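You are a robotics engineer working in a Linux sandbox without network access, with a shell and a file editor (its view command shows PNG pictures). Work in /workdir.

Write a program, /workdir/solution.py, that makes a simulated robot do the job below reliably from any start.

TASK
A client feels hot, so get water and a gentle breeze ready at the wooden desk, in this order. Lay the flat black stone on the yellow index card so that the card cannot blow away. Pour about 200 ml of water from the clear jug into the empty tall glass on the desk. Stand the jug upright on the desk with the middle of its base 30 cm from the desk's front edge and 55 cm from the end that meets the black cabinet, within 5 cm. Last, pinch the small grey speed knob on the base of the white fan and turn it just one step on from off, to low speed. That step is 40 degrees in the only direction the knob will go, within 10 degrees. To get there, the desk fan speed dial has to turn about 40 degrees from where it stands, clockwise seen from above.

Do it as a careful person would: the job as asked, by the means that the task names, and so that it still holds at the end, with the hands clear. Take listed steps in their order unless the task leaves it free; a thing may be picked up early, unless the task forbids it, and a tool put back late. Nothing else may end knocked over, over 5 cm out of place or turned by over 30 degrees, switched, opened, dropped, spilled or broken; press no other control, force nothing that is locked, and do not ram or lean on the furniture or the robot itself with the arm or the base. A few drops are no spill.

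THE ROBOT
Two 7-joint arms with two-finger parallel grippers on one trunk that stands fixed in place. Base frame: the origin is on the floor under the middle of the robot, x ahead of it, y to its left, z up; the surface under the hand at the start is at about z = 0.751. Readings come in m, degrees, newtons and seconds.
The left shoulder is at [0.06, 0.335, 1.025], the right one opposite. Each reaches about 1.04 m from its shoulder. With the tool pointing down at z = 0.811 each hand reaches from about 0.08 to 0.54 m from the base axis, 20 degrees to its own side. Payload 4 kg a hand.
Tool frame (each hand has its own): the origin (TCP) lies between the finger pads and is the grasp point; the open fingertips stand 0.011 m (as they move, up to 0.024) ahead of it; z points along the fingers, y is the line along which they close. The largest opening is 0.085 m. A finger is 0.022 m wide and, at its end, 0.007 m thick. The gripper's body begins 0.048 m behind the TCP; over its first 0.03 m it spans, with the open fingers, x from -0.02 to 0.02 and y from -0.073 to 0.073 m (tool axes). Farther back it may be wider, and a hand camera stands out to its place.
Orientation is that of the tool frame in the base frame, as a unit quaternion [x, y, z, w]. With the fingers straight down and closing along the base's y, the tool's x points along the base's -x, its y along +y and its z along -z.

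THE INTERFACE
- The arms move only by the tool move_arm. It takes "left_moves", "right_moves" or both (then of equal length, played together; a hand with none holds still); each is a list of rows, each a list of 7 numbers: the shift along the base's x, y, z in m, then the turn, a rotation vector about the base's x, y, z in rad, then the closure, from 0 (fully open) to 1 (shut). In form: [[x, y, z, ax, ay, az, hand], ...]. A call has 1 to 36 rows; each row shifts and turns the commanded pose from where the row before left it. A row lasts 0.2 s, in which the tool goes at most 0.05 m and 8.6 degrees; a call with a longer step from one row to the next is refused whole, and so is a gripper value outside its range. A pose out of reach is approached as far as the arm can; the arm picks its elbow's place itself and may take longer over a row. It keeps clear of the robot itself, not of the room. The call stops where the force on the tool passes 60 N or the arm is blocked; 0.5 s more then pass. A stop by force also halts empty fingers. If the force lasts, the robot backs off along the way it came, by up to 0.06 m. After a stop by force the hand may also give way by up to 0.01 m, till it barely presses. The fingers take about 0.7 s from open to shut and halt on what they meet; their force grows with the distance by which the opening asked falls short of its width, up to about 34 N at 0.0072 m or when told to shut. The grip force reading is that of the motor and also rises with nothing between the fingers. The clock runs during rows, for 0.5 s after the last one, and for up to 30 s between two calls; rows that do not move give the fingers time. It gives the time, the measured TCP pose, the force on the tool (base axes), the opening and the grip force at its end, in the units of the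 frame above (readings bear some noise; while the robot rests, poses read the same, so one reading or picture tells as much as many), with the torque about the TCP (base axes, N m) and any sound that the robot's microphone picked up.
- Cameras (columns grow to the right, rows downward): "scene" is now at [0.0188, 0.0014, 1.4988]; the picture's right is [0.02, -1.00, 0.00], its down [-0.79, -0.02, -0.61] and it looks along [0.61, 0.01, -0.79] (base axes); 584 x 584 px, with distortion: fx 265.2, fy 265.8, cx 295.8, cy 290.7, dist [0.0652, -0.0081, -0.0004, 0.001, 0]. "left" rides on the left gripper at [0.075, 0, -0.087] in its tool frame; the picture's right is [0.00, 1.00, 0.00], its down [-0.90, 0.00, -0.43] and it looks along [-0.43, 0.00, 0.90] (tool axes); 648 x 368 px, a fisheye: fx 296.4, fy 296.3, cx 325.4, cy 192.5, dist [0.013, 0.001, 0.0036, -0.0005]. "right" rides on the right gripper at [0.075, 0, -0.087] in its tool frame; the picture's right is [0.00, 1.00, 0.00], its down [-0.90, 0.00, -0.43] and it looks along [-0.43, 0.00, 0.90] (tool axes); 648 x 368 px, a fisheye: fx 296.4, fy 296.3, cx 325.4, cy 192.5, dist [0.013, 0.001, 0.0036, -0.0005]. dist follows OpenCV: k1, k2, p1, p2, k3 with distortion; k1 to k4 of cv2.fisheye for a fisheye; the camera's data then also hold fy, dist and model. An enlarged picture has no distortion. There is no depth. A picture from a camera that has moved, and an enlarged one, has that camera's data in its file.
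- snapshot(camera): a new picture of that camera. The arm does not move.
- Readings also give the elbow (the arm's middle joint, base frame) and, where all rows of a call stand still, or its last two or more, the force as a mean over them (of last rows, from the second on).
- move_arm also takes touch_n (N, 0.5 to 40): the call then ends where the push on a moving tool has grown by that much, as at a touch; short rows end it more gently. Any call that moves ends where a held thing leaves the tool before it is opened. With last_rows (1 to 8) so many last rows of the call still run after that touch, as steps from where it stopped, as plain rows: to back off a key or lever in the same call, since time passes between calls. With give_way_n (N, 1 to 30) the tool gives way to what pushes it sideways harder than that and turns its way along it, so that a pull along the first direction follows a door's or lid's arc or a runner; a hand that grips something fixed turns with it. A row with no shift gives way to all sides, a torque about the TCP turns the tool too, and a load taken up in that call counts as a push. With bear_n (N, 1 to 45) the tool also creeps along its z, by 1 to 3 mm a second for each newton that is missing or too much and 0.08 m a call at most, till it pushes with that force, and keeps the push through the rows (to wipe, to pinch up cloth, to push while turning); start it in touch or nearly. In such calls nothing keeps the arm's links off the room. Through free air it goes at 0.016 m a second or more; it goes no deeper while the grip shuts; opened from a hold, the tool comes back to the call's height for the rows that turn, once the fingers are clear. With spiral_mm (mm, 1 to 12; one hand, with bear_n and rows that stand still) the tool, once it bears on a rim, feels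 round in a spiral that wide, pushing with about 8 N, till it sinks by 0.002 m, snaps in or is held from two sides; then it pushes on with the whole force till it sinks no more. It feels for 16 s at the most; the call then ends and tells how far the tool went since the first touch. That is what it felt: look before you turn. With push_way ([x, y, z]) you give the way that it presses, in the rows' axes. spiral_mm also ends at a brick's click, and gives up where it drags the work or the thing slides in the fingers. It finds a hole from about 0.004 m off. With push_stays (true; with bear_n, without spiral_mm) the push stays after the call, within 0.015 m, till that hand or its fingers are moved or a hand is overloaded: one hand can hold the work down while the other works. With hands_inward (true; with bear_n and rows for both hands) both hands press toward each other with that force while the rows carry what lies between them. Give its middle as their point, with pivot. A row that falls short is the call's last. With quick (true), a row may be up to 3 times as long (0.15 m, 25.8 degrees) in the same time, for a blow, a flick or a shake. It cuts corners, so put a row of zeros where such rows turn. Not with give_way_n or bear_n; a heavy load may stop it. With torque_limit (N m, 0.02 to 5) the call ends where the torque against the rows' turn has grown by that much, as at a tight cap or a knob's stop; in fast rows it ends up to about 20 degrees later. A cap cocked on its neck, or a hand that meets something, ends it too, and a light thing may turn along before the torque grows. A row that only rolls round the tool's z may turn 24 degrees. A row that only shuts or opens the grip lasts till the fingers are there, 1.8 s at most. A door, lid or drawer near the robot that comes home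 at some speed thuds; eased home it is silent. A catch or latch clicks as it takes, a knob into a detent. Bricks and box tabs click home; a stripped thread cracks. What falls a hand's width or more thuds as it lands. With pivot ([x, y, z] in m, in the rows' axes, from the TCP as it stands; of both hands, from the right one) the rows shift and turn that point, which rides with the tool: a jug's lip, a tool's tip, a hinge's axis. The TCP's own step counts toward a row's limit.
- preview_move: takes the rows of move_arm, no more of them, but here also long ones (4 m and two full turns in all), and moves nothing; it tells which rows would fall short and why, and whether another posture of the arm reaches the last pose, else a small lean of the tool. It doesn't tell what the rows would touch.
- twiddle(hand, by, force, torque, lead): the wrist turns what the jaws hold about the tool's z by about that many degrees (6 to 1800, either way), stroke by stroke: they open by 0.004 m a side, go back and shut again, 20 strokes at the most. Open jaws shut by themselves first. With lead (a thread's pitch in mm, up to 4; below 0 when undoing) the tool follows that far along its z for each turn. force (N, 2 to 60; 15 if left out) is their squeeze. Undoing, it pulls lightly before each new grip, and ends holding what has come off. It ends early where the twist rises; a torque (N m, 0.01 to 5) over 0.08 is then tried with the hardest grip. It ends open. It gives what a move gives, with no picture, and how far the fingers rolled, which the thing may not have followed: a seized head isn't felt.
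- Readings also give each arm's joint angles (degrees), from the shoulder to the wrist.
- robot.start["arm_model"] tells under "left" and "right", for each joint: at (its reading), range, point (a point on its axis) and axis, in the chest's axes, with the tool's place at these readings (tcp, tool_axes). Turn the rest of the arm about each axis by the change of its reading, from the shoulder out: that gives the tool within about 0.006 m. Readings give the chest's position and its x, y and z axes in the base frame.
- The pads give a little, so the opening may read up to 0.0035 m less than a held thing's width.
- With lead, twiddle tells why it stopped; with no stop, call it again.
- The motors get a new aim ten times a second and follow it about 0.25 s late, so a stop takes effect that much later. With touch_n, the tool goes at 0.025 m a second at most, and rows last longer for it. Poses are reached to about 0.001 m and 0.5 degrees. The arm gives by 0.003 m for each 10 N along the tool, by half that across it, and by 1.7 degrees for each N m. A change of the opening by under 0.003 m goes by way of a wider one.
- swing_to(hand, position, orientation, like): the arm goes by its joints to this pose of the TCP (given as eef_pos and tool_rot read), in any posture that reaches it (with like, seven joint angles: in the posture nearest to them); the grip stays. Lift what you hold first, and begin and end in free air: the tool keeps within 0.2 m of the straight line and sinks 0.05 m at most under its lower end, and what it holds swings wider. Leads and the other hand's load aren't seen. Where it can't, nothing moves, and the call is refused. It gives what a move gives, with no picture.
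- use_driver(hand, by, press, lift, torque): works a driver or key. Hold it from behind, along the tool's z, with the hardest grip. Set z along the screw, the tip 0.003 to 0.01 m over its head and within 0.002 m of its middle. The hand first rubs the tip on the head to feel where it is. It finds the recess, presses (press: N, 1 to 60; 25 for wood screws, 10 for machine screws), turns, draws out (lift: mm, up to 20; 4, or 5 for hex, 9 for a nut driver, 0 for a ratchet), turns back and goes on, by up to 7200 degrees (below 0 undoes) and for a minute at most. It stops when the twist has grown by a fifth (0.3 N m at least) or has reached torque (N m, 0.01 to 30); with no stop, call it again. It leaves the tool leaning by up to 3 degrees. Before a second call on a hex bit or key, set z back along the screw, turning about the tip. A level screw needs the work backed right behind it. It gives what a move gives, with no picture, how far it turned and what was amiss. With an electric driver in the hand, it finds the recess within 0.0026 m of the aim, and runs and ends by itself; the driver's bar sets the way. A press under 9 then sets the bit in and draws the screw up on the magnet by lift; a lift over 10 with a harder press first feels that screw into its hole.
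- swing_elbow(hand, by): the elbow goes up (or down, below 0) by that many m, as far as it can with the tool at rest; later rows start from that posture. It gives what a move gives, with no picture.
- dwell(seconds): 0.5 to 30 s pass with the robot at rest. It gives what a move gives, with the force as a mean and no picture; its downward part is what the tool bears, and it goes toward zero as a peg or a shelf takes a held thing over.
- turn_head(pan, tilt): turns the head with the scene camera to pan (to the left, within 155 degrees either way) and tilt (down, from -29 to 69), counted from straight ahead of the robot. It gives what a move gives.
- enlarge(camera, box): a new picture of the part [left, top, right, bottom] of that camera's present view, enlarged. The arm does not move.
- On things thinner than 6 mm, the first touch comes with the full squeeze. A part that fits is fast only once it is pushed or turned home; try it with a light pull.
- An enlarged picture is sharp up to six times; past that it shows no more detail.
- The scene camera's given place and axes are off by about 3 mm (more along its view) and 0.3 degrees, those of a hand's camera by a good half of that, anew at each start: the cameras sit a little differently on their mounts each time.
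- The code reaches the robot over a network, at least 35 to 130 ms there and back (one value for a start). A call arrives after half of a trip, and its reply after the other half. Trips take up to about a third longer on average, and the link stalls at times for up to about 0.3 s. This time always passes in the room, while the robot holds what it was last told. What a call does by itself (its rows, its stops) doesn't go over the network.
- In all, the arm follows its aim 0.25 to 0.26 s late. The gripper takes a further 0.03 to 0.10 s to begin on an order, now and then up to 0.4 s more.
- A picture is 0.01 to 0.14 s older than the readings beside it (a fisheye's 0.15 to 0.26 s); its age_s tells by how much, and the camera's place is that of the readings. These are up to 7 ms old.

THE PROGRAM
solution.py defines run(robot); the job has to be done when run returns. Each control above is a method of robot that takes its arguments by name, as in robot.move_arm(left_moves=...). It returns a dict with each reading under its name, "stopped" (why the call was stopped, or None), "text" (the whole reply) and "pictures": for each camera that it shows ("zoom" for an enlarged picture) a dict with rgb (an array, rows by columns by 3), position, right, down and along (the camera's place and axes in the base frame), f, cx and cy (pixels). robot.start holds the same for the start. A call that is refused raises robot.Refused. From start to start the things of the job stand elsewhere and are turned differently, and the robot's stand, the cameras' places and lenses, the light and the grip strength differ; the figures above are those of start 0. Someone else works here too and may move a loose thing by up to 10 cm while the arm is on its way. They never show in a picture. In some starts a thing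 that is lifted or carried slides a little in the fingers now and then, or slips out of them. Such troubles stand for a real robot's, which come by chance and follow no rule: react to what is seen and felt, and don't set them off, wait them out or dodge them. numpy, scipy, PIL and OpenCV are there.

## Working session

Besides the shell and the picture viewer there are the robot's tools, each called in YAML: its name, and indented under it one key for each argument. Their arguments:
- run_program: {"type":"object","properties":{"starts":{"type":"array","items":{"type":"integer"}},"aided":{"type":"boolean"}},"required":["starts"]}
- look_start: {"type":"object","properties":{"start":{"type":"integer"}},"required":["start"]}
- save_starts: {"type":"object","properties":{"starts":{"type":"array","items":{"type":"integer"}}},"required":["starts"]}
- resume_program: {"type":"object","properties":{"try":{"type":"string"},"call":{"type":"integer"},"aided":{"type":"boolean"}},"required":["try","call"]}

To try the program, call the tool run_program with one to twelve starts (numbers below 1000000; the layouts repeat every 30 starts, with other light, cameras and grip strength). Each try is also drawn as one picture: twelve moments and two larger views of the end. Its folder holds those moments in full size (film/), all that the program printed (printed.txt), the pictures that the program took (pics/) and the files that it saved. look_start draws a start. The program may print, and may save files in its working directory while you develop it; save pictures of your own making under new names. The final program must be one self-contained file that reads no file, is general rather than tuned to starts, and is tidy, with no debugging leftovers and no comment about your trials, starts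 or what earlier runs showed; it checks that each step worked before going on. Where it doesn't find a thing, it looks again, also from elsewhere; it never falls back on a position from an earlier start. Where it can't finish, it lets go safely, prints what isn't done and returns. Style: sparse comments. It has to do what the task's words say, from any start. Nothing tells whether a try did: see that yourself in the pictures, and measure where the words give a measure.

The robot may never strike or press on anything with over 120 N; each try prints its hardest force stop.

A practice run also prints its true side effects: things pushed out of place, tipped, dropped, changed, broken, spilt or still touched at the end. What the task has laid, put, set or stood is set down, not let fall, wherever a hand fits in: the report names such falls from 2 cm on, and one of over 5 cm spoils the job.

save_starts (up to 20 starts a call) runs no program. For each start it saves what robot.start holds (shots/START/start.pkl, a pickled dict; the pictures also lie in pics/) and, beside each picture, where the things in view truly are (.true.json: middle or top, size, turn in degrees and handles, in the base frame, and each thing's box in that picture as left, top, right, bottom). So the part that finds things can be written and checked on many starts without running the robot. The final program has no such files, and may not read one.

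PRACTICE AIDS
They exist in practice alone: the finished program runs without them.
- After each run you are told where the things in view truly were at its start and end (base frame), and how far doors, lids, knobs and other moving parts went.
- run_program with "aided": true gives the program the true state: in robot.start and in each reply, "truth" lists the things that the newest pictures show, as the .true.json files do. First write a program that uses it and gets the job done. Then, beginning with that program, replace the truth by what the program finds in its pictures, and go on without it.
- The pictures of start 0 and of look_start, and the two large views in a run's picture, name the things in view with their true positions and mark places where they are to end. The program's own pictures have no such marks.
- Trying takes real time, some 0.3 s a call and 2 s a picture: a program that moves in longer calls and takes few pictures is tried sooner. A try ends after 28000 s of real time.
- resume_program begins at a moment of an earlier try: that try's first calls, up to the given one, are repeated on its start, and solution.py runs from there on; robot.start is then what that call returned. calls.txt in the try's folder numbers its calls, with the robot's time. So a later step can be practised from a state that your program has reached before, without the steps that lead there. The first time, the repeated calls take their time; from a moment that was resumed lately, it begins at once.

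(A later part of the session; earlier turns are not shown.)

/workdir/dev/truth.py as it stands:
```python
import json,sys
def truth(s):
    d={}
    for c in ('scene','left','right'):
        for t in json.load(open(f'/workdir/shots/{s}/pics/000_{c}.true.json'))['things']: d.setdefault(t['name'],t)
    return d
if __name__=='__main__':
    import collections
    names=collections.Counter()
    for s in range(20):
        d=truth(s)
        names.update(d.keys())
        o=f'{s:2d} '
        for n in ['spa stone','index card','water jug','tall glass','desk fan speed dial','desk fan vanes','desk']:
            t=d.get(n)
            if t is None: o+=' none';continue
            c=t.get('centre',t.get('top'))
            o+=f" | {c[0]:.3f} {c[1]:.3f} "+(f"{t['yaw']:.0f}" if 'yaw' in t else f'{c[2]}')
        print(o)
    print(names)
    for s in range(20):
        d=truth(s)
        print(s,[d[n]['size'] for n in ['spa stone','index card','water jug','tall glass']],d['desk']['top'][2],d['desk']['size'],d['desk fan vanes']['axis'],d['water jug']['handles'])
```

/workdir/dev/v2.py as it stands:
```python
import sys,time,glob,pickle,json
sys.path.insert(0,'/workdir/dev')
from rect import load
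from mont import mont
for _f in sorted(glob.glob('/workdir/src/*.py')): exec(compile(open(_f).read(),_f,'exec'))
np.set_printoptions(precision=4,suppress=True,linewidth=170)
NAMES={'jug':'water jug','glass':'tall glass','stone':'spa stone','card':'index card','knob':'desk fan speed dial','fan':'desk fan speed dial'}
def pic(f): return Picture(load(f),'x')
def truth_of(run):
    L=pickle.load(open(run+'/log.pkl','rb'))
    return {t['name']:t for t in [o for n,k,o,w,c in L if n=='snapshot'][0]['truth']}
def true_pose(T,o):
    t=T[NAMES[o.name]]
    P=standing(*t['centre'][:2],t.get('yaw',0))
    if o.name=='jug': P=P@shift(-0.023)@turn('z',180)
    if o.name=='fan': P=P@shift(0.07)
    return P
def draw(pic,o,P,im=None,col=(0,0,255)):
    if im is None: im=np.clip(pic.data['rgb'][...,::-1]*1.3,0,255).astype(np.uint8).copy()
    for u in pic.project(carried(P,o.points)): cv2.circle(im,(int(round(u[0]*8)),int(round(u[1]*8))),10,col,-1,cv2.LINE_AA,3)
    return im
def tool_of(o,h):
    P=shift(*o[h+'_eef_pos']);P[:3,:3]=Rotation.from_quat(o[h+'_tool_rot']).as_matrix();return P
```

```bash
cd /workdir; cat src/c_desk.py src/d_arm.py
```

```text
class Desk:
    """The desk's edges and a rough height map of what stays on it, from one picture of the head camera."""
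    CELL = 0.005
    LOW = (0.1, -0.75)
    HEIGHTS = (0.02, 0.05, 0.075, 0.1, 0.24)
    END_CAP = 0.058  # the dark, rounded end of the top, beyond the wood

    def __init__(self, picture, loose):
        x, y = np.meshgrid(*(np.arange(low, low + size, self.CELL) for low, size in zip(self.LOW, (1.1, 1.6))),
                           indexing='ij')
        cells = np.dstack([x, y, np.full_like(x, DESK)])
        light = sample(cv2.GaussianBlur(picture.light, (0, 0), 1), picture.project(cells))
        warmth = light[..., 0] - light[..., 2]
        wood = (abs(x - 0.5) < 0.2) & (abs(y) < 0.35) & np.isfinite(warmth)
        lit = light[..., 1] > np.median(light[wood, 1]) - 1.1
        redder = warmth - np.median(warmth[wood])
        trend = np.dstack([np.ones_like(x), x, y, x * y, y * y])
        for _ in range(3):
            labels, _ = ndimage.label(ndimage.binary_opening((abs(redder) < 0.13) & lit, iterations=2))
            wood = labels == np.bincount(labels[labels > 0]).argmax()
            redder = warmth - trend @ np.linalg.lstsq(trend[wood], warmth[wood], rcond=None)[0]

        columns, rows = (wood.sum(0) > 30) & (abs(y[0]) < 0.4), wood.sum(1) > 30
        slope = stats.siegelslopes(np.where(wood, x, 9).min(0)[columns], y[0, columns])[0]
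        self.inward = np.array([1, -slope]) / np.hypot(1, slope)
        self.leftward = np.array([-self.inward[1], self.inward[0]])
        depth, along = cells[..., :2] @ self.inward, cells[..., :2] @ self.leftward
        self.front = np.median(np.where(wood, depth, 9).min(0)[columns])
        self.back = np.percentile(np.where(wood, depth, 0).max(0)[columns], 70)
        self.end = np.percentile(np.where(wood, along, 9).min(1)[rows], 25) - self.END_CAP
        if not 0.6 < self.back - self.front < 1.0 or not self.LOW[1] < self.end < -0.2:
            raise Failed("the desk's edges are not to be seen")

        for *middle, radius, bottom, top in cylinders(loose):
            points = np.concatenate([ring(radius + 0.02, bottom), ring(radius + 0.02, top)]) + (*middle, 0)
            shadow = picture.eye + (points - picture.eye) * (DESK - picture.eye[2]) / (points - picture.eye)[:, 2:]
            hull = cv2.convexHull(np.int32((shadow[:, 1::-1] - self.LOW[::-1]) / self.CELL))
            covered = cv2.fillConvexPoly(np.zeros(x.shape, np.uint8), hull, 1) > 0
            wood |= covered & ((top < DESK + 0.05) | (redder < 0.2))
        on_top = (depth > self.front + 0.01) & (depth < self.back - 0.01) & (along > self.end + self.END_CAP + 0.01)
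        clutter = ndimage.binary_opening(~wood & on_top & np.isfinite(warmth))

        # A thing is no taller than its silhouette allows; only those that reach up to the wall count as tall.
        labels, _ = ndimage.label(clutter)
        tall = clutter & np.isin(labels, labels[depth > self.back - 0.03])
        gaps = []
        for below in (0,) + self.HEIGHTS[:-1]:
            stretch = (picture.eye[2] - DESK) / (picture.eye[2] - DESK - below)
            behind = picture.eye[:2] + (cells[..., :2] - picture.eye[:2]) * stretch
            clutter = clutter & self.lookup(~wood, behind) & (tall if below == self.HEIGHTS[-2] else True)
            gaps.append(ndimage.distance_transform_edt(~clutter) * self.CELL)
        self.gaps = np.dstack(gaps)

    def lookup(self, grid, spots):
        index = np.clip(np.rint((spots - self.LOW) / self.CELL).astype(int), 0, np.array(grid.shape[:2]) - 1)
        return grid[index[..., 0], index[..., 1]]

    def at(self, from_front, from_end):
        return (np.multiply.outer(self.front + from_front, self.inward)
                + np.multiply.outer(self.end + from_end, self.leftward))

    def room(self, points):
        """How far the points are from the wall and from the things that stay where they are."""
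        above = np.maximum(points[..., 2:] - DESK - self.HEIGHTS, 0)
        nearest = np.sqrt((self.lookup(self.gaps, points[..., :2]) ** 2 + above ** 2).min(-1))
        return np.minimum(nearest, self.back + 0.03 - points[..., :2] @ self.inward)


# Moving

class Chain:
    """An arm's kinematics, for many postures at once."""

    def __init__(self, start, side):
        model = start['arm_model'][side]
        chest = shift(*start['chest position'])
        chest[:3, :3] = np.transpose(start['chest axes'])
        self.zero = np.radians(model['at'])
        self.low, self.high = np.radians(model['range']).T
        self.points = carried(chest, np.array(model['point']))
        axes = np.array(model['axis']) @ chest[:3, :3].T
        self.axes = axes / norm(axes, axis=1, keepdims=True)
        self.screws = np.zeros((7, 4, 4))
        self.screws[:, :3, :3] = np.cross(np.eye(3), self.axes[:, None])
        self.screws[:, :3, 3] = np.cross(self.points, self.axes)
        self.tool = chest @ shift(*model['tcp'])
        self.tool[:3, :3] = Rotation.from_matrix(chest[:3, :3] @ np.transpose(model['tool_axes'])).as_matrix()

    def forward(self, joints):
        """The tool's pose, and each joint's point and axis."""
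        pose, points, axes = shift(np.zeros(len(joints))), [], []
        for angle, screw, point, axis in zip((joints - self.zero).T[..., None, None], self.screws, self.points, self.axes):
            points.append(pose[:, :3, :3] @ point + place(pose))
            axes.append(pose[:, :3, :3] @ axis)
            pose = pose @ (np.eye(4) + np.sin(angle) * screw + (1 - np.cos(angle)) * (screw @ screw))
        return pose @ self.tool, np.stack(points, 1), np.stack(axes, 1)

    def toward(self, joints, target, rounds):
        """Follows the target with the least motion of the joints, as the robot does."""
        for _ in range(rounds):
            tool, points, axes = self.forward(joints)
            effects = np.concatenate([np.cross(axes, place(tool)[:, None] - points), axes], -1)
            square = np.swapaxes(effects, 1, 2) @ effects + 1e-4 * np.eye(6)
            change = (effects @ np.linalg.solve(square, twist(tool, target)[..., None]))[..., 0]
            change /= np.maximum(1, abs(change).max(1, keepdims=True) / 0.3)
            joints = np.clip(joints + change, self.low, self.high)
        return joints


class Arm:
    WIDEST = 0.085

    def __init__(self, robot, side):
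        self.robot, self.side = robot, side
        self.chain = Chain(robot.start, side)
        self.outward = np.sign(self.chain.points[1, 1])
        self.rest = shift(0.3, 0.49 * self.outward, 1.21) @ aimed(0, 90)
        self.closure = 0.0
        self.read(robot.start)
        self.aim = self.pose

    def read(self, reply):
        self.pose = shift(*reply[f'{self.side}_eef_pos'])
        self.pose[:3, :3] = Rotation.from_quat(reply[f'{self.side}_tool_rot']).as_matrix()
        self.joints = np.radians(reply[f'{self.side}_joint angles'])
        self.opening = reply[f'{self.side}_opening']
        self.load = -reply.get(f'{self.side}_mean force', reply[f'{self.side}_ft_force'])[2]
        if reply['stopped']:
            self.aim = self.pose
        return reply['stopped']

    def play(self, steps, **options):
        rows = [[*map(float, step), float(self.closure)] for step in steps]
        return self.read(self.robot.move_arm(**{f'{self.side}_moves': rows}, **options))

    def go(self, pose, speed=0.15, touch=None):
        """Moves straight to a pose, easing in and out. With touch (N) it returns False if it met something."""
        by = twist(self.aim, pose)
        count = int(max(norm(by[:3]), norm(by[3:]) / 3) / (0.2 * speed)) + 2
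        time = np.linspace(0, 1, count + 1)
        steps = np.outer(np.diff(3 * time ** 2 - 2 * time ** 3), by)
        for first in range(0, count, 36):
            stop = self.play(steps[first:first + 36], **({'touch_n': touch} if touch else {}))
            if stop and not touch:
                raise Failed(f'the {self.side} arm was stopped: {stop}')
            if stop:
                return False
        self.aim = pose
        return True

    def feel_to(self, pose):
        """Moves slowly to a pose, and backs off if something is in the way."""
        start = self.aim
        self.go(pose, 0.04, touch=4)
        if norm(place(self.pose) - place(pose)) > 0.008:
            self.go(start, 0.05)
            raise Failed(f'the {self.side} hand met something on its way')

    def wipe(self, by):
        """Slides the fingertips sideways, pressing lightly on what they touch."""
        self.play([np.array([*by, 0, 0, 0, 0]) / 10] * 10, bear_n=5)
        self.aim = self.pose

    def swing(self, pose, like):
        try:
            self.read(self.robot.swing_to(hand=self.side, position=place(pose).tolist(), like=np.degrees(like).tolist(),
                                          orientation=Rotation.from_matrix(pose[:3, :3]).as_quat().tolist()))
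            self.aim = self.pose
        except self.robot.Refused:
            self.go(pose)

    def open(self, width):
        self.closure = 1 - min(width, self.WIDEST) / self.WIDEST
        self.play([np.zeros(6)])

    def pinch(self, thinnest, thickest):
        self.open(0)
        if not thinnest < self.opening < thickest:
            raise Failed(f'the {self.side} fingers shut to {self.opening * 1000:.0f} mm')

    def holds(self):
        return self.closure == 1 and self.opening > 0.003

    def weigh(self, seconds):
        self.read(self.robot.dwell(seconds=seconds))
        return self.load

    def overhead(self, pose):
        """The pose raised above the loose things and drawn in, where the arm is free to swing."""
        raised = shift(z=np.maximum(0, 1.08 - place(pose)[..., 2])) @ pose
        wrist = place(raised @ shift(z=-0.31)) - self.chain.points[1]
        far = norm(wrist[..., :2], axis=-1)
        excess = np.maximum(far - np.sqrt(np.maximum(0.62 ** 2 - wrist[..., 2] ** 2, 0.1)), place(pose)[..., 0] - 0.62)
        return shift(*(-np.maximum(excess, 0) / far * wrist[..., :2].T)) @ raised

    def park(self):
        if norm(place(self.aim) - place(self.rest)) > 0.02:
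            self.go(self.overhead(self.aim))
            self.swing(self.rest, np.radians([0, 0, 0, 80, 0, 100, 0]))


# Balls (x, y, z, radius) that fill the hand with its camera, and the jug.
HAND = np.array([(0, 0, -0.11, 0.042), (0, 0, -0.2, 0.048), (0, 0, -0.31, 0.055)]
                + [(x, side * y, z, radius) for side in (-1, 1) for x, y, z, radius in
                   ((0, 0.036, -0.015, 0.012), (0, 0.05, -0.06, 0.024), (0.07, 0.02, -0.095, 0.022),
                    (0.05, 0.025, -0.175, 0.028))])
JUG_BALLS = np.array([(0, 0, 0.065, 0.06), (0, 0, 0.16, 0.054), (0.055, 0, 0.2, 0.01), (-0.085, 0, 0.11, 0.03)]
                     + [(*point, 0) for point in ring(0.06, 0)[::6]])
STONE_BALLS = np.array([(*point, 0) for point in ring(0.037, 0, 0.76)[::8]])
HOPELESS = 10
POSTURES = np.radians([(0, 30, 0, 90, 0, 50, 0), (-30, 45, -40, 95, 0, 40, 35), (-55, 65, -78, 100, 0, 30, 70)])


class Ways:
    """Many ways that an arm might go, tried side by side. A way is dearer the nearer it comes to a limit or a thing.

    each holds an array for every choice made so far, with an entry for each way.
    """

    def __init__(self, arm, room, **chosen):
        self.arm, self.room, self.balls = arm, room, None
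        first = dict(chosen, joints=arm.joints, tool=arm.aim, load=0.0, price=0.0, strain=np.zeros(8))
        self.each = SimpleNamespace(**{name: np.array([value]) for name, value in first.items()})

    def costs(self):
        return self.each.price + (self.each.strain ** 2).sum(1) + HOPELESS * (self.each.strain.max(1) >= 1)

    def pick(self, index):
        vars(self.each).update({name: values[index] for name, values in vars(self.each).items()})

    def keep(self, count=None):
        order = np.argsort(self.costs())[:count]
        self.pick(order[:max(1, (self.costs()[order] < HOPELESS).sum())])

    def branch(self, price=0.0, **choices):
        """Goes on from every way with every one of the choices."""
        count = len(next(iter(choices.values())))
        old, new = combinations(np.arange(len(self.each.price)), np.arange(count))
        self.pick(old)
        vars(self.each).update({name: np.asarray(values)[new] for name, values in choices.items()})
        self.each.price = self.each.price + np.broadcast_to(price, count)[new]

    def best(self, purpose):
        self.keep(1)
        if self.costs()[0] >= HOPELESS:
            raise Failed(f'the arm has no way to {purpose}')
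        return SimpleNamespace(**{name: values[0] for name, values in vars(self.each).items()})

    def body(self, joints):
        """Balls that fill the arm from the elbow on, as middles and radii."""
        tool, points, _ = self.arm.chain.forward(joints)
        forearm = np.linspace(points[:, 3], points[:, 5], 4, endpoint=False, axis=1)
        return np.concatenate([carried(tool, HAND[:, :3]), forearm], 1), np.concatenate([HAND[:, 3], [0.055] * 4])

    def arrive(self, joints, target=None, haste=0.0, sideways=True):
        """Notes how much of each margin the postures use up: nothing at 0, all of it at 1."""
        chain, each = self.arm.chain, self.each
        tool, points, axes = chain.forward(joints)
        miss = 0 if target is None else norm(twist(tool, target) * (1, 1, 1, 0.2, 0.2, 0.2), axis=1)
        slack = np.minimum(joints - chain.low, chain.high - joints).min(1)
        shoulder, elbow, wrist = points[:, 1], points[:, 3], points[:, 5]
        moment = 19.4 * (elbow + wrist - 2 * shoulder) + (10.4 + each.load[:, None]) * (place(tool) - shoulder)
        torque = abs(np.cross(axes[:, 1], moment)[:, 2])
        middles, radii = self.body(joints)
        arm_room = (np.minimum(self.room(middles), middles[..., 2] - DESK + 0.025) - radii).min(1)
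        held_room = 1
        if self.balls is not None:
            held_room = (self.room(carried(tool @ inv(each.held), self.balls[:, :3])) - self.balls[:, 3]).min(1)
        strain = [miss / 0.004 - 0.25, 1 - slack / 0.25, haste / 6 - 0.5, abs(joints[:, 5]) / 4,
                  (1.0 - elbow[:, 2]) / 0.1, (torque - 30) / 5, 1 - arm_room / 0.045, (1 - held_room / 0.03) * sideways]
        each.strain = np.maximum(each.strain, np.stack(np.broadcast_arrays(*strain), 1))

    def enter(self, pose):
        """Swings the arm by its joints to over the poses, in several postures."""
        each = self.each
        each.tool = each.entry = self.arm.overhead(pose)
        self.branch(like=POSTURES)
        each.like = self.arm.chain.toward(each.like, each.entry, 25)
        for share in np.arange(1, 8) / 8:
            self.arrive(each.joints + share * (each.like - each.joints))
        each.joints = each.like
        self.arrive(each.joints, each.entry)
        self.keep()

    def go(self, target):
        each = self.each
        by = twist(each.tool, target)
        length = 4 * norm(by[:, :3], axis=1) + norm(by[:, 3:], axis=1)
        count = int(length.max() / 0.16) + 1
        for share in np.arange(1, count + 1) / count:
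            pose = twisted(each.tool, share * by)
            joints = self.arm.chain.toward(each.joints, pose, 3)
            haste = abs(joints - each.joints).max(1) / (length / count + 0.02)
            self.arrive(joints, pose, haste, norm(by[:, :2], axis=1) > 0.02)
            each.price = each.price + 0.02 * norm(joints - each.joints, axis=1)
            each.joints = joints
        each.tool = target
        self.keep()

    def follow(self, route):
        """Goes through the poses that route(each) lists."""
        for index in range(len(route(self.each))):
            self.go(route(self.each)[index])
```

```bash
cd /workdir; head -c 29000 src/e_job.py
```

```text
# The job

WANTED_ML = 200
NEWTONS_PER_ML = 0.00981
ML_PER_DEGREE = 30
KNOB_STEP = 42.5  # just into the first speed
SLOW = 0.07
JUG_HEADINGS = np.arange(-180, 180, 20)
LEEWAY = np.concatenate([np.zeros((1, 2))] + [ring(radius, 0)[::3, :2] for radius in (0.012, 0.023, 0.033)])
CARGO = {JUG: (JUG_BALLS, 15.0), STONE: (STONE_BALLS, 1.0)}


def stone_grips():
    """Grips are tool poses in the thing's frame; hanging is what the thing's weight makes of them."""
    heading, lean = combinations([-15, 0, 15, 165, 180, 195], [-35, -20, 0, 20, 35])
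    grip = shift(z=0.0115 + 0.00013 * abs(lean)) @ aimed(heading, 90 + lean) @ shift(z=-0.011)
    return dict(grip=grip, hanging=grip, rise=0 * lean, height=0.04 + 0 * lean,
                jaws=[(0.085, 0.045, 0.075)] * len(grip), price=0.2 * abs(lean) / 35 + 0.15 * abs(wrapped(heading, 180)) / 15)


def handle_grips():
    """From the side, with the spout to the right of the hand. The jug is carried low, or higher over other things."""
    pitch, height = combinations([20, 35], [0.045, 0.115])
    grip, hanging = (turn('z', 180) @ shift(0.1015, 0, 0.13) @ turn('y', lean) @ aimed(-90, pitch) for lean in (8, 21))
    return dict(grip=grip, hanging=hanging, rise=0.1 + 0 * pitch, height=height,
                jaws=[(0.038, 0.011, 0.024)] * len(grip), price=0.4 * (pitch > 20) + 0.4 * (height > 0.05))


def rim_grips():
    site, side, pitch = combinations([-130, -105, -80, -55, 55, 80, 105, 130], [-90, 90], [45, 60, 80])
    rim = turn('z', site) @ shift(0.0485, 0, np.where(pitch < 50, 0.196, 0.19))
    return dict(grip=rim @ aimed(side, pitch), hanging=rim @ turn('y', 9) @ aimed(side, pitch), rise=0 * pitch,
                height=0.045 + 0 * pitch, jaws=[(0.036, 0.003, 0.018)] * len(rim), price=0.1 + 0.1 * (pitch < 50))


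def reaching(pose, way):
    """The tool's poses over a thing, before it and at it."""
    at = pose @ way.grip
    before = at @ shift(z=-0.1)
    return [shift(z=way.rise) @ before, before, at]


def lifting(way):
    """A jug too far off to be lifted is first drawn nearer."""
    drawn = way.drag @ way.origin
    return [shift(z=0.01) @ drawn @ way.grip, shift(z=way.height) @ drawn @ way.hanging]


def lowering(way):
    return [shift(z=height) @ way.target @ way.hanging for height in (way.height, 0)]


def pouring(glass, way, tilt, back=0.014, up=0.02):
    """The jug's pose with its lip so far back from the glass's middle and over its rim, or higher to keep its foot up."""
    height = np.maximum(0.158 + up, way.height + LIP[2, 3] * np.cos(np.radians(tilt)))
    return standing(*spot(glass), way.heading) @ shift(-back, 0, height) @ turn('y', tilt) @ inv(LIP)


def tilting(glass, way):
    """The tool's poses that bring the jug to the glass and tilt it, short of pouring."""
    return [pouring(glass, way, 25, 0.06, 0.09) @ way.hanging, pouring(glass, way, 48, 0.03, 0.06) @ way.grip,
            pouring(glass, way, 57, 0.02, 0.04) @ way.grip]


def off_card(card, spots):
    """How far the spots lie outside the card, or inside it if below zero."""
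    beyond = abs((spots - spot(card)) @ card[:2, :2]) - CARD_SIZE / 2
    return norm(np.maximum(beyond, 0), axis=-1) + np.minimum(beyond.max(-1), 0)


def all_round(spots, prices, headings):
    which, heading = combinations(np.arange(len(spots)), headings)
    return dict(target=standing(*spots[which].T, heading), price=prices[which])


def joined(*choices):
    return {name: np.concatenate([each[name] for each in choices]) for name in choices[0]}


class Job:
    """Each step looks first, returns True if its work is done, and otherwise makes one go at it."""

    def __init__(self, robot):
        self.left, self.right = Arm(robot, 'left'), Arm(robot, 'right')
        self.eyes = Eyes(robot)
        self.things = {}
        self.desk = self.goal = self.knob_off = None
        self.poured, self.nudged = 0.0, False

    def clear(self):
        """Sets down whatever a hand still holds, and parks both."""
        for arm in (self.left, self.right):
            if arm.closure == 1:
                if arm.holds() and arm is self.left:
                    arm.go(shift(z=-0.2) @ arm.aim, 0.02, touch=max(4, arm.load))
                arm.open(arm.opening + 0.022)
                arm.go(arm.aim @ shift(z=-0.1), SLOW)
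            arm.park()

    # Looking

    def views(self):
        for pan in (0, 25, -25):
            yield self.eyes.face(pan)
        for arm in (self.left, self.right):
            arm.go(shift(0.45, 0.2 * arm.outward, 1.2) @ aimed(-15 * arm.outward, 35))
            yield self.eyes.snapshot(arm.side)
            arm.park()

    def locate(self, thing):
        """Finds a thing anew: about its last place, then all over the desk, then from elsewhere."""
        self.eyes.face(0)
        pose = self.eyes.glance(thing, spot(self.things[thing]), 0.11) if thing in self.things else None
        if pose is None:
            found = (self.eyes.search(thing, view) for view in self.views())
            pose = next((each for each in found if each is not None), None)
            self.clear()
            self.eyes.face(0)
        if pose is None:
            raise Failed(f'the {thing.name} is nowhere to be seen')
        self.things[thing] = pose
        return pose

    def stayed(self, thing, picture, within):
        """Takes the thing's pose from a new picture, and tells whether that is about where it was."""
        known = self.things[thing]
        seen = picture.find(thing, spot(known), 0.12, hidden=0.2)
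        if seen is None:
            raise Failed(f'the {thing.name} is out of sight')
        turned = wrapped(heading_of(seen) - heading_of(known), thing.period or 360)
        if thing is JUG and abs(turned) > 10:  # the fingers hide its spout
            turned = 0
        self.things[thing] = standing(*spot(seen), heading_of(known) + turned)
        return norm(spot(seen) - spot(known)) < within

    def survey(self):
        loose = {thing: self.locate(thing) for thing in (JUG, GLASS, STONE, CARD)}
        self.desk = Desk(self.eyes.overview(), loose)
        self.goal = self.desk.at(0.3, 0.55)
        self.locate(FAN)
        return True

    # Planning

    def room(self, *without):
        """A function that tells how far points are from all things but these."""
        robot = [(-0.05, 0, 0.08, 0, 2)]
        bulk = np.concatenate([robot, cylinders({k: v for k, v in self.things.items() if k not in (CARD, *without)})])

        def room(points):
            nearest = np.full(points.shape[:-1], 1.0) if self.desk in without else self.desk.room(points)
            for x, y, radius, bottom, top in bulk:
                beside = np.hypot(points[..., 0] - x, points[..., 1] - y) - radius
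                over = np.maximum(points[..., 2] - top, bottom - points[..., 2] if bottom > DESK else -1)
                gap = np.hypot(np.maximum(beside, 0), np.maximum(over, 0)) + np.minimum(np.maximum(beside, over), 0)
                nearest = np.minimum(nearest, gap)
            return nearest
        return room

    def plan_taking(self, thing, grips, origins, may_drag=False):
        """Ways to grip the thing at one of some poses, and to lift it."""
        ways = Ways(self.left, self.room(thing))
        ways.branch(origin=origins, which=np.arange(len(origins)))
        ways.branch(**grips)
        each = ways.each
        ways.enter(reaching(each.origin, each)[0])
        ways.follow(lambda each: reaching(each.origin, each))
        ways.branch(**(self.drags() if may_drag else dict(drag=[shift()])))
        ways.balls, each.held = CARGO[thing][0], each.grip
        ways.go(lifting(each)[0])
        each.held, each.load = each.hanging, each.load + CARGO[thing][1]
        ways.go(lifting(each)[1])
        return ways

    def drags(self):
        """The shifts by which the jug may be drawn over the desk; those across the card are dear."""
        far = np.maximum(norm(spot(self.things[JUG]) - self.left.chain.points[1, :2]) - np.array([0.77, 0.73, 0.69, 0.64]), 0)
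        length, heading = combinations(np.unique(far[far > 0]), np.radians([140, 160, 180, 200, 220]))
        slides = np.concatenate([np.zeros((1, 2)), (length * [np.cos(heading), np.sin(heading)]).T])
        gap = off_card(self.things[CARD], spot(self.things[JUG]) + np.linspace(0, slides, 8)).min(0)
        length = norm(slides, axis=1)
        return dict(drag=shift(*slides.T), price=(length > 0) * (0.2 + length + 20 * np.maximum(0.07 - gap, 0)))

    def plan_holding(self, thing, way):
        """Ways on from where the hand now holds the thing."""
        ways = Ways(self.left, self.room(thing), grip=way.grip, hanging=way.hanging, held=way.hanging,
                    rise=way.rise, height=way.height, jaws=way.jaws)
        ways.balls, ways.each.load = CARGO[thing][0], ways.each.load + CARGO[thing][1]
        return ways

    def plan_putting(self, thing, ways, targets):
        ways.keep(max(20, 3000 // len(targets['price'])))
        ways.branch(**targets)
        ways.follow(lowering)
        ways.balls, ways.each.load = None, 0 * ways.each.load
        ways.follow(lambda each: reaching(each.target, each)[::-1])
        ways.go(self.left.overhead(ways.each.tool))
        return ways

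    def plan_pouring(self, ways):
        """Pours in which the head camera can see the glass's rim and the jug's mouth."""
        glass, each, eye = self.things[GLASS], ways.each, self.eyes.head.eye
        ways.branch(heading=np.arange(-210, -95, 10))
        ways.go(tilting(glass, each)[0])
        ways.room, each.held = self.room(JUG, GLASS), each.grip
        ways.follow(lambda each: tilting(glass, each)[1:] + [pouring(glass, each, 66) @ each.grip])
        jug = pouring(glass, each, 66)
        mouth = place(jug @ shift(z=LIP[2, 3]))
        middles, radii = ways.body(each.joints)
        with_jug = np.concatenate([middles, carried(jug, JUG_BALLS[:2, :3])], 1), np.append(radii, JUG_BALLS[:2, 3])
        for point, (middles, radii) in ((mouth, (middles, radii)), (centre_of(GLASS, spot(glass))[None], with_jug)):
            sight = (eye - point) / norm(eye - point, axis=1, keepdims=True)
            free = (norm(np.cross(middles - point[:, None], sight[:, None]), axis=2) - radii).min(1)
            each.price = each.price + np.clip(1 - free / 0.04, 0, 1.5) ** 2
        facing = (jug[:, :3, 2] * (eye - mouth)).sum(1) / norm(eye - mouth, axis=1)
        each.price = each.price + 0.5 * np.maximum(1 - facing / 0.4, 0) ** 2
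        ways.go(pouring(glass, each, 76) @ each.grip)
        return ways

    def jug_room(self, spots):
        return self.room(JUG)(ring(0.06, DESK) + np.pad(spots, ((0, 0), (0, 1)))[:, None]).min(1)

    def free_targets(self):
        """Poses for the jug on the bare desk, away from its final place."""
        spots = self.desk.at(*combinations(np.arange(0.15, 0.55, 0.06), np.arange(0.49, 0.86, 0.06)))
        room = np.minimum(self.jug_room(spots), off_card(self.things[CARD], spots) - 0.05)
        prices = np.maximum(1 - room / 0.05, 0) ** 2 + 0.5 * norm(spots - self.desk.at(0.38, 0.55), axis=1)
        usable = np.flatnonzero((room > 0.015) & (norm(spots - self.goal, axis=1) > 0.08))
        usable = usable[np.argsort(prices[usable])[:12]]
        return all_round(spots[usable], prices[usable], JUG_HEADINGS)

    def goal_targets(self):
        """Poses for the jug at its final place, as far off the card and the stone as that allows."""
        spots = self.goal + LEEWAY
        room = self.jug_room(spots)
        prices = (0.3 * (norm(LEEWAY, axis=1) / 0.033) ** 2 + np.maximum(1 - room / 0.02, 0) ** 2
                  + HOPELESS * (room < 0.002) + np.maximum(1 - off_card(self.things[CARD], spots) / 0.066, 0))
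        best = np.argsort(prices)[:6]
        return all_round(spots[best], prices[best] - min(prices.min(), 2), JUG_HEADINGS)

    def card_targets(self):
        """Poses for the stone on the card, leaving room for the jug."""
        offset, heading = combinations([-0.028, -0.014, 0, 0.014, 0.028], np.arange(0, 360, 20))
        stones = self.things[CARD] @ shift(offset) @ turn('z', heading)
        gap = norm(carried(stones, STONE.points)[..., :2] - self.goal, axis=2).min(1)
        prices = 8 * abs(offset) + 25 * np.maximum(0.095 - gap, 0)
        return dict(target=stones, price=prices - prices.min())

    # Handling

    def hover(self, thing, way):
        """Brings the open hand over the thing, and centres it there by its own camera."""
        self.left.open(way.jaws[0])
        self.left.swing(way.entry, way.like)
        self.left.go(reaching(way.origin, way)[0])
        if not self.stayed(thing, self.eyes.snapshot('left'), 0.035):
            raise Failed(f'the {thing.name} has been moved')
        way.origin = self.things[thing]
        self.left.go(reaching(way.origin, way)[0])

    def take(self, thing, way):
        self.hover(thing, way)
        arm, (_, before, at) = self.left, reaching(way.origin, way)
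        if way.rise:
            arm.feel_to(before)
        arm.feel_to(at)
        arm.pinch(*way.jaws[1:])
        for pose in lifting(way):
            arm.go(pose, 0.04)
        if not arm.holds() or arm.load < CARGO[thing][1] / 2 - 3:
            raise Failed(f'the {thing.name} did not come up with the hand')

    def carry(self, thing, way, targets):
        way = self.plan_putting(thing, self.plan_holding(thing, way), targets).best(f'set the {thing.name} down')
        self.left.go(lowering(way)[0], SLOW)
        return way

    def set_down(self, thing, way):
        arm, landing = self.left, lowering(way)[1]
        if arm.go(shift(z=-0.015) @ landing, 0.018, touch=max(3, arm.load / 2)):
            raise Failed(f'the {thing.name} did not meet the desk')
        target = shift(z=place(arm.aim)[2] - place(landing)[2]) @ way.target
        arm.go(target @ way.grip, 0.05)
        for _ in range(8):
            if arm.load < 4:
                break
            arm.go(shift(z=-0.002) @ arm.aim)
        arm.open(way.jaws[0])
        self.things[thing] = way.target
        for pose in reaching(way.target, way)[1::-1]:
            arm.go(pose, SLOW)

    def move_jug(self, targets):
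        ways = self.plan_taking(JUG, joined(handle_grips(), rim_grips()), [self.things[JUG]], may_drag=True)
        way = self.plan_putting(JUG, ways, targets).best('move the jug')
        self.take(JUG, way)
        self.set_down(JUG, self.carry(JUG, way, targets))

    def nudge_card(self):
        """Slides the card a little if it covers the jug's place. Tells whether it did."""
        card, arm = self.things[CARD], self.left
        slides = np.concatenate([np.zeros((1, 2)), ring(0.025, 0)[::2, :2], ring(0.04, 0)[::2, :2]])
        gaps = off_card(card, self.goal + LEEWAY - slides[:, None]).max(1)
        room = self.room()(carried(shift(*slides.T) @ card, CARD.points)).min(1)
        merit = np.minimum(gaps, 0.08) - 0.1 * norm(slides, axis=1) - (room < min(room[0], 0.015))
        if self.nudged or gaps[0] > 0.06 or merit.argmax() == 0:
            return False
        slide = slides[merit.argmax()]
        heading, pitch = combinations(np.arange(0, 360, 30), [90, 75])
        ways = Ways(arm, self.room(), origin=card, rise=0.0, jaws=[0.002])
        ways.branch(grip=shift(z=0.002) @ aimed(heading, pitch) @ shift(z=-0.024), price=(90 - pitch) / 50)
        ways.enter(reaching(card, ways.each)[0])
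        ways.follow(lambda each: reaching(card, each) + reaching(shift(*slide) @ card, each)[::-1])
        way = ways.best('slide the card')
        self.hover(CARD, way)
        arm.go(shift(z=0.015) @ way.origin @ way.grip, SLOW)
        if arm.go(shift(z=-0.01) @ way.origin @ way.grip, 0.01, touch=2):
            raise Failed('the fingers did not meet the card')
        self.nudged = True
        arm.wipe(slide)
        arm.go(arm.aim @ shift(z=-0.1), SLOW)
        return True

    # The steps

    def lay_stone(self):
        stone, card = self.locate(STONE), self.locate(CARD)
        if off_card(card, spot(stone)) < -0.018:
            return True
        if self.nudge_card():
            return False
        ways = self.plan_taking(STONE, stone_grips(), [stone])
        way = self.plan_putting(STONE, ways, self.card_targets()).best('lay the stone on the card')
        self.take(STONE, way)
        for _ in range(3):
            way, card = self.carry(STONE, way, self.card_targets()), self.things[CARD]
            if self.stayed(CARD, self.eyes.snapshot('left'), 0.03):
                break
        way.target = shift(*(spot(self.things[CARD]) - spot(card))) @ way.target
        self.left.go(lowering(way)[0], SLOW)
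        self.set_down(STONE, way)
        return False

    def pour(self):
        if self.poured > 0.9 * WANTED_ML:
            return True
        jug = self.locate(JUG)
        self.locate(GLASS)
        ways = self.plan_pouring(self.plan_taking(JUG, handle_grips(), [jug], may_drag=True))
        if ways.costs().min() > 0.7:
            targets = self.pouring_stands()
            if ways.costs().min() > targets['price'].min() + 0.5:
                self.move_jug(targets)
                return False
        way = ways.best('pour')
        self.take(JUG, way)
        try:
            self.fill(way)
        finally:
            if self.left.holds():
                targets = self.free_targets()
                if self.poured > 0.9 * WANTED_ML:
                    targets = joined(self.goal_targets(), dict(targets, price=targets['price'] + 1.5))
                self.set_down(JUG, self.carry(JUG, way, targets))
        return False

    def pouring_stands(self):
        """Poses for the jug, priced by how well the hand can take it there by the handle and pour."""
        targets = self.free_targets()
        ways = self.plan_pouring(self.plan_taking(JUG, handle_grips(), targets['target']))
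        later = 5 + abs(wrapped(heading_of(targets['target']) + 130)) / 60
        np.minimum.at(later, ways.each.which, ways.costs())
        return dict(targets, price=targets['price'] + later)

    def fill(self, way):
        arm = self.left
        for _ in range(3):
            way = self.plan_pouring(self.plan_holding(JUG, way)).best('pour')
            arm.go(tilting(self.things[GLASS], way)[0], SLOW)
            if self.stayed(GLASS, self.eyes.close_up(centre_of(GLASS, spot(self.things[GLASS])), 0.16), 0.015):
                break
        stations = tilting(self.things[GLASS], way)
        try:
            for pose in stations[1:]:
                arm.go(pose, 0.05)
            self.dose(way)
        finally:
            for pose in stations[::-1]:
                arm.go(pose, 0.05)

    def watch_spout(self, grip):
        """The grip as the head camera now shows it, or None. The glass has to be where it was."""
        expected = self.left.aim @ inv(grip)
        picture = self.eyes.close_up(place(expected @ LIP) + (0, 0, 0.02), 0.13)
        if not self.stayed(GLASS, picture, 0.012):
            raise Failed('the glass has been moved')
        seen = picture.find_held_jug(expected, self.left.aim)
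        if seen is None:
            return None
        if norm(twist(expected, seen)[3:]) < 0.05:  # keeps the picture's noise out of the tilt
            seen = shift(*(place(seen @ LIP) - place(expected @ LIP))) @ expected
        return inv(seen) @ self.left.aim

    def dose(self, way):
        """Tilts the jug step by step until it has lost the weight of the water wanted."""
        arm, grip = self.left, self.watch_spout(way.grip)
        if grip is None:
            raise Failed("the jug's spout is out of sight")
        full = arm.weigh(10) + self.poured * NEWTONS_PER_ML
        tilt, step = 59.0, 2.5
        for _ in range(3):
            while self.poured < 0.95 * WANTED_ML:
                tilt += step
                if tilt > 88:
                    raise Failed('no more water comes out of the jug')
                arm.go(pouring(self.things[GLASS], way, tilt) @ grip, 0.04)
                before, self.poured = self.poured, (full - arm.weigh(3)) / NEWTONS_PER_ML
                still_to_come = 0.3 * max(self.poured - before, 0)
                step = np.clip((WANTED_ML - self.poured - still_to_come) / ML_PER_DEGREE, 0.1, 2.5)
                if self.poured < 0.8 * WANTED_ML and (seen := self.watch_spout(grip)) is not None:
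                    grip = seen
            arm.go(pouring(self.things[GLASS], way, tilt - 8, up=0.03) @ grip, 0.05)
            self.poured = (full - arm.weigh(10)) / NEWTONS_PER_ML
            if self.poured > 0.92 * WANTED_ML:
                break
            step = (WANTED_ML - self.poured) / ML_PER_DEGREE
        print(f'Poured about {self.poured:.0f} ml.')

    def stand_jug(self):
        if norm(spot(self.locate(JUG)) - self.goal) < 0.041:
            return True
        self.locate(GLASS)
        self.move_jug(self.goal_targets())
        return False

    def set_fan(self):
        arm, near = self.right, spot(self.locate(FAN)) - 0.07 * self.desk.inward
        picture = self.eyes.close_up(centre_of(KNOB, near), 0.075)
        knob = picture.find(KNOB, near, 0.045)
        mark = None if knob is None else picture.find(MARK, spot(knob), 0.022)
        if mark is None:
            raise Failed("the fan's knob is not to be seen")
        if self.knob_off is None:
            self.knob_off = heading_of(mark)
        missing = KNOB_STEP - wrapped(self.knob_off - heading_of(mark), 180)
        if abs(missing) < 5:
            return True

        def route(knob, way):
            start, end = (standing(*spot(knob), way.heading + share * missing) for share in (0.5, -0.5))
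            return reaching(start, way)[1:] + reaching(end, way)[:0:-1]

        ways = Ways(arm, self.room(self.desk, FAN, CARD), rise=0.0)
        heading, pitch = combinations([0, 6, -6], [34, 37])
        ways.branch(heading=heading, grip=shift(0.002, 0, 0.039) @ aimed(0, pitch) @ shift(0.011, 0, -0.022),
                    price=abs(heading) / 30 + (pitch - 34) / 20)
        ways.enter(route(knob, ways.each)[0])
        ways.follow(lambda each: [shift(z=0.1) @ route(knob, each)[0] @ shift(z=-0.04)] + route(knob, each))
        way = ways.best("reach the fan's knob")
        arm.open(0.047)
        arm.swing(way.entry, way.like)
        arm.go(shift(z=0.1) @ route(knob, way)[0] @ shift(z=-0.04))
        arm.go(route(knob, way)[0])
        knob = self.eyes.glance(KNOB, spot(knob), 0.03, self.eyes.snapshot('right'))
        if knob is None:
            raise Failed("the fan's knob is out of sight")
        before, at, turned, after = route(knob, way)
        arm.go(before)
        arm.feel_to(at)
        arm.pinch(0.024, 0.036)
        arm.go(turned, 0.06)
        arm.open(0.047)
        arm.go(after, SLOW)
        arm.go(shift(z=0.1) @ after @ shift(z=-0.04))
        return False

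    def finish(self, step):
        """Repeats a step until it finds its work done. The hands end clear either way."""
        for _ in range(9):
            try:
                self.clear()
                if step():
                    return True
            except Failed as trouble:
                print(f'Trouble: {trouble}.')
        with suppress(Failed):
            self.clear()
        return False


def run(robot):
    job = Job(robot)
    steps = [(job.survey, 'looking over the desk'), (job.lay_stone, 'laying the stone on the card'),
             (job.pour, 'pouring the water'), (job.stand_jug, 'standing the jug in its place'),
             (job.set_fan, 'setting the fan to low')]
    for index, (step, _) in enumerate(steps):
        if not job.finish(step):
            print('Not done:', '; '.join(name for _, name in steps[index:]))
            return
    print('All done.')
```

```bash
cd /workdir; cat dev/lib0.py | head -80; ls runs; cat dev/tq.py; cat dev/mm.py; cat dev/mock.py
```

```text
import numpy as np, cv2, pickle, os
from scipy.spatial.transform import Rotation as Rot
def unit(v):
    v=np.asarray(v,float);return v/np.linalg.norm(v)
def frame(z,x):
    z=unit(z);x=np.asarray(x,float);x=unit(x-z*(x@z));return np.column_stack([x,np.cross(z,x),z])
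def aim(yaw,pitch,roll=0):
    """tool z at heading yaw, pitched down by pitch; camera on top for roll 0"""
    y,p=np.radians([yaw,pitch])
    z=[np.cos(y)*np.cos(p),np.sin(y)*np.cos(p),-np.sin(p)]
    x=[np.cos(y)*np.sin(p),np.sin(y)*np.sin(p),np.cos(p)]
    return frame(z,x)@Rot.from_euler('z',roll,degrees=True).as_matrix()
class Bot:
    def __init__(s,robot):
        s.r=robot;s.last=robot.start;s.grip={'left':0.,'right':0.};s.cmd={h:s.pose(h) for h in s.grip}
    def pose(s,h): return np.array(s.last[h+'_eef_pos']),Rot.from_quat(s.last[h+'_tool_rot']).as_matrix()
    def rows(s,h,p,R,v=0.04,w=7.5):
        p0,R0=s.cmd[h]
        d=np.asarray(p)-p0;rv=Rot.from_matrix(R@R0.T).as_rotvec()
        n=int(max(1,np.ceil(np.linalg.norm(d)/v),np.ceil(np.degrees(np.linalg.norm(rv))/w)))
        return [[*(d/n),*(rv/n),s.grip[h]]]*n
    def go(s,h,p,R,v=0.04,w=7.5,**k):
        rows=s.rows(h,p,R,v,w)
        for i in range(0,len(rows),36):
            s.last=s.r.move_arm(**{h+'_moves':[list(map(float,r)) for r in rows[i:i+36]]},**k)
            if s.last['stopped']: print('STOPPED',s.last['stopped']);s.cmd[h]=s.pose(h);return s.last
        s.cmd[h]=(np.array(p,float),R)
        return s.last
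    def swing(s,h,p,R,**k):
        s.last=s.r.swing_to(hand=h,position=list(map(float,p)),orientation=Rot.from_matrix(R).as_quat().tolist(),**k);s.cmd[h]=(np.array(p,float),R);return s.last
def project(c,P):
    P=np.asarray(P,float)-c['position']
    x,y,z=P@c['right'],P@c['down'],P@c['along']
    m=c.get('model');d=c.get('dist')
    if m=='fisheye':
        r=np.hypot(x,y)+1e-12;t=np.arctan2(r,z);t2=t*t
        td=t*(1+t2*(d[0]+t2*(d[1]+t2*(d[2]+t2*d[3]))));a,b=x/r*td,y/r*td
    else:
        a,b=x/z,y/z
        if m=='radial':
            r2=a*a+b*b;k=1+r2*(d[0]+r2*(d[1]+r2*d[4]))
            a,b=a*k+2*d[2]*a*b+d[3]*(r2+2*a*a),b*k+d[2]*(r2+2*b*b)+2*d[3]*a*b
    return np.stack([c['f']*a+c['cx'],c.get('fy',c['f'])*b+c['cy']],-1)
def turn_z(b,h,deg):
    n=int(np.ceil(abs(deg)/20))
    b.last=b.r.move_arm(**{h+'_moves':[[0,0,0,0,0,float(np.radians(deg)/n),b.grip[h]]]*n})
    b.cmd[h]=(b.cmd[h][0],Rot.from_euler('z',deg,degrees=True).as_matrix()@b.cmd[h][1])
def setgrip(b,h,g,n=1):
    b.grip[h]=g
    b.last=b.r.move_arm(**{h+'_moves':[[0,0,0,0,0,0,g]]*n});return b.last
def tr(r): return {t['name']:t for t in r['truth']}
def show(b,h,tag,name='water jug',q=False):
    r=b.last;j=tr(r).get(name,{})
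    print(tag,r['stopped'],'p',r[h+'_eef_pos'],'F',r.get(h+'_mean force',r[h+'_ft_force']),'T',r[h+'_ft_torque'],'o',r[h+'_opening'],r[h+'_gripper_force'],*(['q',r[h+'_joint angles'],'el',r[h+'_elbow']] if q else []),'|',j.get('centre'),j.get('yaw'),j.get('tilt'),j.get('handles'),[ (k,v) for k,v in r.items() if 'sound' in k or 'hear' in k])
def zoom(b,P,w,cam='scene'):
    c=b.r.snapshot(camera=cam)['pictures'][cam] if cam!='scene' or not hasattr(b,'sc') else b.sc
    if cam=='scene': b.sc=c
    u,v=project(c,P)
    return b.r.enlarge(camera=cam,box=[int(u-w),int(v-w),int(u+w),int(v+w)])['pictures']['zoom']
def jugpose(r):
    j=tr(r)['water jug'];a=np.radians(j['yaw']);d=np.array([np.cos(a),np.sin(a),0])
    return np.array([*j['centre'][:2],0.751])-0.023*d,d,j['yaw']

def settle(b,h,p,R,sq=0.6):
    """lower until the desk bears the load"""
    p0,R0=b.cmd[h]
    b.go(h,p,R,v=0.003,w=1)
import time
class Timed:
    def __init__(s,r):
        s.r=r;s.start=r.start;s.Refused=r.Refused;s.log=[];s.clock=0
    def __getattr__(s,n):
        f=getattr(s.r,n)
        def g(**k):
            t=time.time();o=f(**k)
            c=o.get('clock',s.clock)
            s.log.append((n,k,{a:v for a,v in o.items() if a!='pictures'},time.time()-t,c-s.clock));s.clock=c
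            pickle.dump(s.log,open('log.pkl','wb'));return o
        return g
def dirv(a): return np.array([np.cos(np.radians(a)),np.sin(np.radians(a)),0])
002_start11
003_start5
004_start5
005_start0
006_start7
007_start11
008_start11
009_start32
009_start33
009_start34
009_start36
009_start42
009_start43
009_start46
009_start49
from kin import *
np.set_printoptions(precision=1,suppress=True,linewidth=160)
def torque(c,q,F,T=np.zeros(3)):
    p,R,J,P=c.fk(q);W=J[3:].T
    s,e,w=P[1],P[3],P[5]
    ms=[(1.16,s+(e-s)*0.24,1),(1.16,s+(e-s)*0.78,2),(0.93,e+(w-e)*0.24,3),(0.68,e+(w-e)*0.87,4),(0.68,w+R[:,2]*0.045,5),(0.5,w+R[:,2]*0.135,6),(1.05,w+R[:,2]*0.22,6)]
    t=J[:3].T@F+J[3:].T@T
    for m,x,k in ms:
        for i in range(k+1): t[i]+=W[i]@np.cross(x-P[i],[0,0,-9.81*m])
    return t
if __name__=='__main__':
    c=Chain(start(11),'left')
    L=pickle.load(open('runs/008_start11/log.pkl','rb'))
    for n,k,o,w,_ in L[:30]:
        if 'left_joint angles' in o:
            print(n,o['left_eef_pos'],o['left_ft_force'],torque(c,np.radians(o['left_joint angles']),np.array(o['left_ft_force']),np.array(o['left_ft_torque'])))
    print(L[8][2]['text'][:600])
    print({k for n,_,o,w,_ in L for k in o})
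    for n,k,o,w,_ in L:
        for l in o['text'].split('\n'):
            if not any(l.startswith(a) for a in ('left','right','clock','chest','head')): print(n,l)
import sys,cv2;sys.path.insert(0,'/workdir/dev')
from mont import mont
out,cols=sys.argv[1],int(sys.argv[2])
ims=[]
for f in sys.argv[3:]:
    i=cv2.imread(f);cv2.putText(i,'/'.join(f.split('/')[-3::2]),(5,15),0,0.5,(0,0,255),1);ims.append(i)
cv2.imwrite(out,mont(ims,cols))
"""Kinematic mock with true poses instead of pictures."""
import os
os.environ['OMP_NUM_THREADS']=os.environ['OPENBLAS_NUM_THREADS']='1'
from v2 import *
from truth import truth
import copy
np.set_printoptions(precision=2,suppress=True,linewidth=190)
_p=pic('/workdir/runs/009_start36/pics/005_zoom.png');_T=truth_of('/workdir/runs/009_start36')
DESK0=Desk(_p,{o:_p.matches(o,spot(true_pose(_T,o)),0.03)[0][1] for o in (JUG,GLASS,STONE,CARD)});TOP0=np.array(_T['desk']['top'][:2])
class Mock:
    class Refused(Exception): pass
    def __init__(s,n,seed=0):
        s.start=pickle.load(open(f'/workdir/shots/{n}/start.pkl','rb'));T=truth(n)
        s.P={o:true_pose(T,o) for o in (JUG,GLASS,STONE,CARD,FAN,KNOB)};s.P[KNOB]=standing(*spot(s.P[KNOB]))
        s.off=np.array(T['desk']['top'][:2])-TOP0;s.goal=np.array(T['desk']['top'][:2])-(0.22,0.25)
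        if seed:
            r=np.random.default_rng(seed*100+n)
            rad={JUG:0.085,GLASS:0.04,STONE:0.04,CARD:0.07}
            for o in rad:
                for _ in range(100):
                    Q=standing(*(spot(s.P[o])+r.uniform(-0.06,0.06,2)),r.uniform(-180,180))
                    if all(norm(spot(Q)-spot(s.P[k]))>rad[o]+rad[k]+0.04 for k in rad if k is not o) and DESK0.room(place(Q)-(*s.off,0))>rad[o]+0.02 and spot(Q)[0]-s.off[0]>0.29 and spot(Q)[1]-s.off[1]>-0.39 and spot(Q)[0]<0.96: s.P[o]=Q;break
        s.c={h:Chain(s.start,h) for h in ('left','right')};s.q={h:s.c[h].zero[None].copy() for h in s.c}
        s.aim={h:s.c[h].tool.copy() for h in s.c};s.t=0;s.open={h:0.085 for h in s.c};s.held={h:None for h in s.c};s.ml=0;s.worst=0
    def tool(s,h): return s.c[h].forward(s.q[h])[0][0]
    def rep(s,stop=None):
        r=dict(stopped=stop)
        for h in s.c:
            P=s.tool(h);r[h+'_eef_pos']=place(P).tolist();r[h+'_tool_rot']=Rotation.from_matrix(P[:3,:3]).as_quat().tolist();r[h+'_joint angles']=np.degrees(s.q[h][0]).tolist();r[h+'_opening']=s.open[h]
            w=0
            if s.held[h] and s.held[h][0] is JUG and place(s.P[JUG])[2]>DESK+0.004: w=15.2-s.ml*0.00981
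            r[h+'_ft_force']=[0,0,-w]
        return r
    def move_arm(s,left_moves=None,right_moves=None,touch_n=None,bear_n=None):
        h,rows=('left',left_moves) if left_moves else ('right',right_moves)
        s.t+=0.6
        for r in rows:
            assert len(rows)<=36 and norm(r[:3])<=0.05 and np.degrees(norm(r[3:6]))<=8.6 and 0<=r[6]<=1,r
            s.aim[h]=twisted(s.aim[h],np.array(r[:6]));s.q[h]=s.c[h].toward(s.q[h],s.aim[h][None],4);s.t+=0.2;P=s.tool(h)
            s.worst=max(s.worst,norm(twist(P,s.aim[h])*(1,1,1,.2,.2,.2)))
            if r[6]<1:
                if s.held[h]: o=s.held[h][0];s.P[o]=standing(*spot(s.P[o]),heading_of(s.P[o]))
                if bear_n: s.P[CARD]=shift(*r[:2])@s.P[CARD]
                if touch_n==2 and place(P)[2]<DESK+0.026: s.aim[h]=P;return s.rep('touch')
                s.held[h]=None;s.open[h]=0.085*(1-r[6])
            elif not s.held[h]:
                o=KNOB if h=='right' else STONE if place(P)[2]<0.8 else JUG
                s.held[h]=(o,inv(P)@s.P[o]);s.open[h]={KNOB:0.031,STONE:0.056,JUG:0.015}[o];s.z0=place(P)[2]
            else:
                o,H=s.held[h];s.P[o]=P@H
                if o is JUG and s.P[o][2,2]>0.9: s.P[o]=shift(z=place(P)[2]-s.z0)@standing(*spot(s.P[o]),heading_of(s.P[o])) if s.P[o][2,2]>0.95 else s.P[o]
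                if touch_n and place(P)[2]<s.z0: s.aim[h]=P;return s.rep('touch')
        return s.rep()
    def swing_to(s,hand,position,orientation,like=None):
        P=shift(*position);P[:3,:3]=Rotation.from_quat(orientation).as_matrix();s.aim[hand]=P;s.t+=10
        s.q[hand]=s.c[hand].toward(np.radians([like]),P[None],40);return s.rep()
    def dwell(s,seconds):
        s.t+=seconds;s.ml+=0.75*max(0,29*(np.degrees(np.arccos(s.P[JUG][2,2]))-65.3)-s.ml);return s.rep()
class FakePic:
    eye=np.array([0.019,0,1.499])
    def __init__(s,m): s.m=m
    def find(s,o,near,reach,hidden=0): return s.m.P[KNOB if o is MARK else o].copy()
    def find_held_jug(s,e,t): return s.m.P[JUG]
class Eyes:
    def __init__(s,m): s.m=m;s.head=FakePic(m)
    def face(s,p): return s.head
    snapshot=lambda s,*a:s.head
    close_up=overview=snapshot
    def glance(s,o,*a): return s.m.P[o].copy()
    search=glance
def Desk(p,loose):
    d=copy.copy(DESK0);o=p.m.off;d.LOW=tuple(np.array(d.LOW)+o);d.front+=o[0];d.back+=o[0];d.end+=o[1];return d
_best=Ways.best
V=int(os.environ.get('V',0))
def best(s,purpose):
    s.keep(1);e=s.each;c=s.costs()[0]
    if V or c>1.6: print('   ',purpose,round(c,2),'price',e.price[0].round(2),e.strain[0],*[f'{k}={getattr(e,k)[0]:.2f}' for k in('heading','rise','height') if hasattr(e,k)],*([spot(e.drag[0])] if hasattr(e,'drag') else []),*([spot(e.target[0]),round(heading_of(e.target[0]))] if hasattr(e,'target') else []),'q',np.degrees(e.joints[0]).round())
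    s.arm.robot.log.append(f'{purpose.split()[0]}:{c:.1f}')
    return _best(s,purpose)
Ways.best=best
import v2;v2.Eyes=Eyes;v2.Desk=Desk
if __name__=='__main__':
    for a in sys.argv[1:]:
        n,seed=(list(map(int,a.split('/')))+[0])[:2]
        m=Mock(n,seed);m.log=[];t=time.time();print(a,*[f'{o.name}{spot(m.P[o])}{heading_of(m.P[o]):.0f}' for o in (STONE,CARD,JUG,GLASS)]);run(m)
        print('  ',*m.log,f'| ml {m.ml:.0f} goal {norm(spot(m.P[JUG])-m.goal):.3f} card {off_card(m.P[CARD],spot(m.P[JUG])):.3f} worst {m.worst:.3f} sim {m.t:.0f} cpu {time.time()-t:.0f}',flush=True)
```

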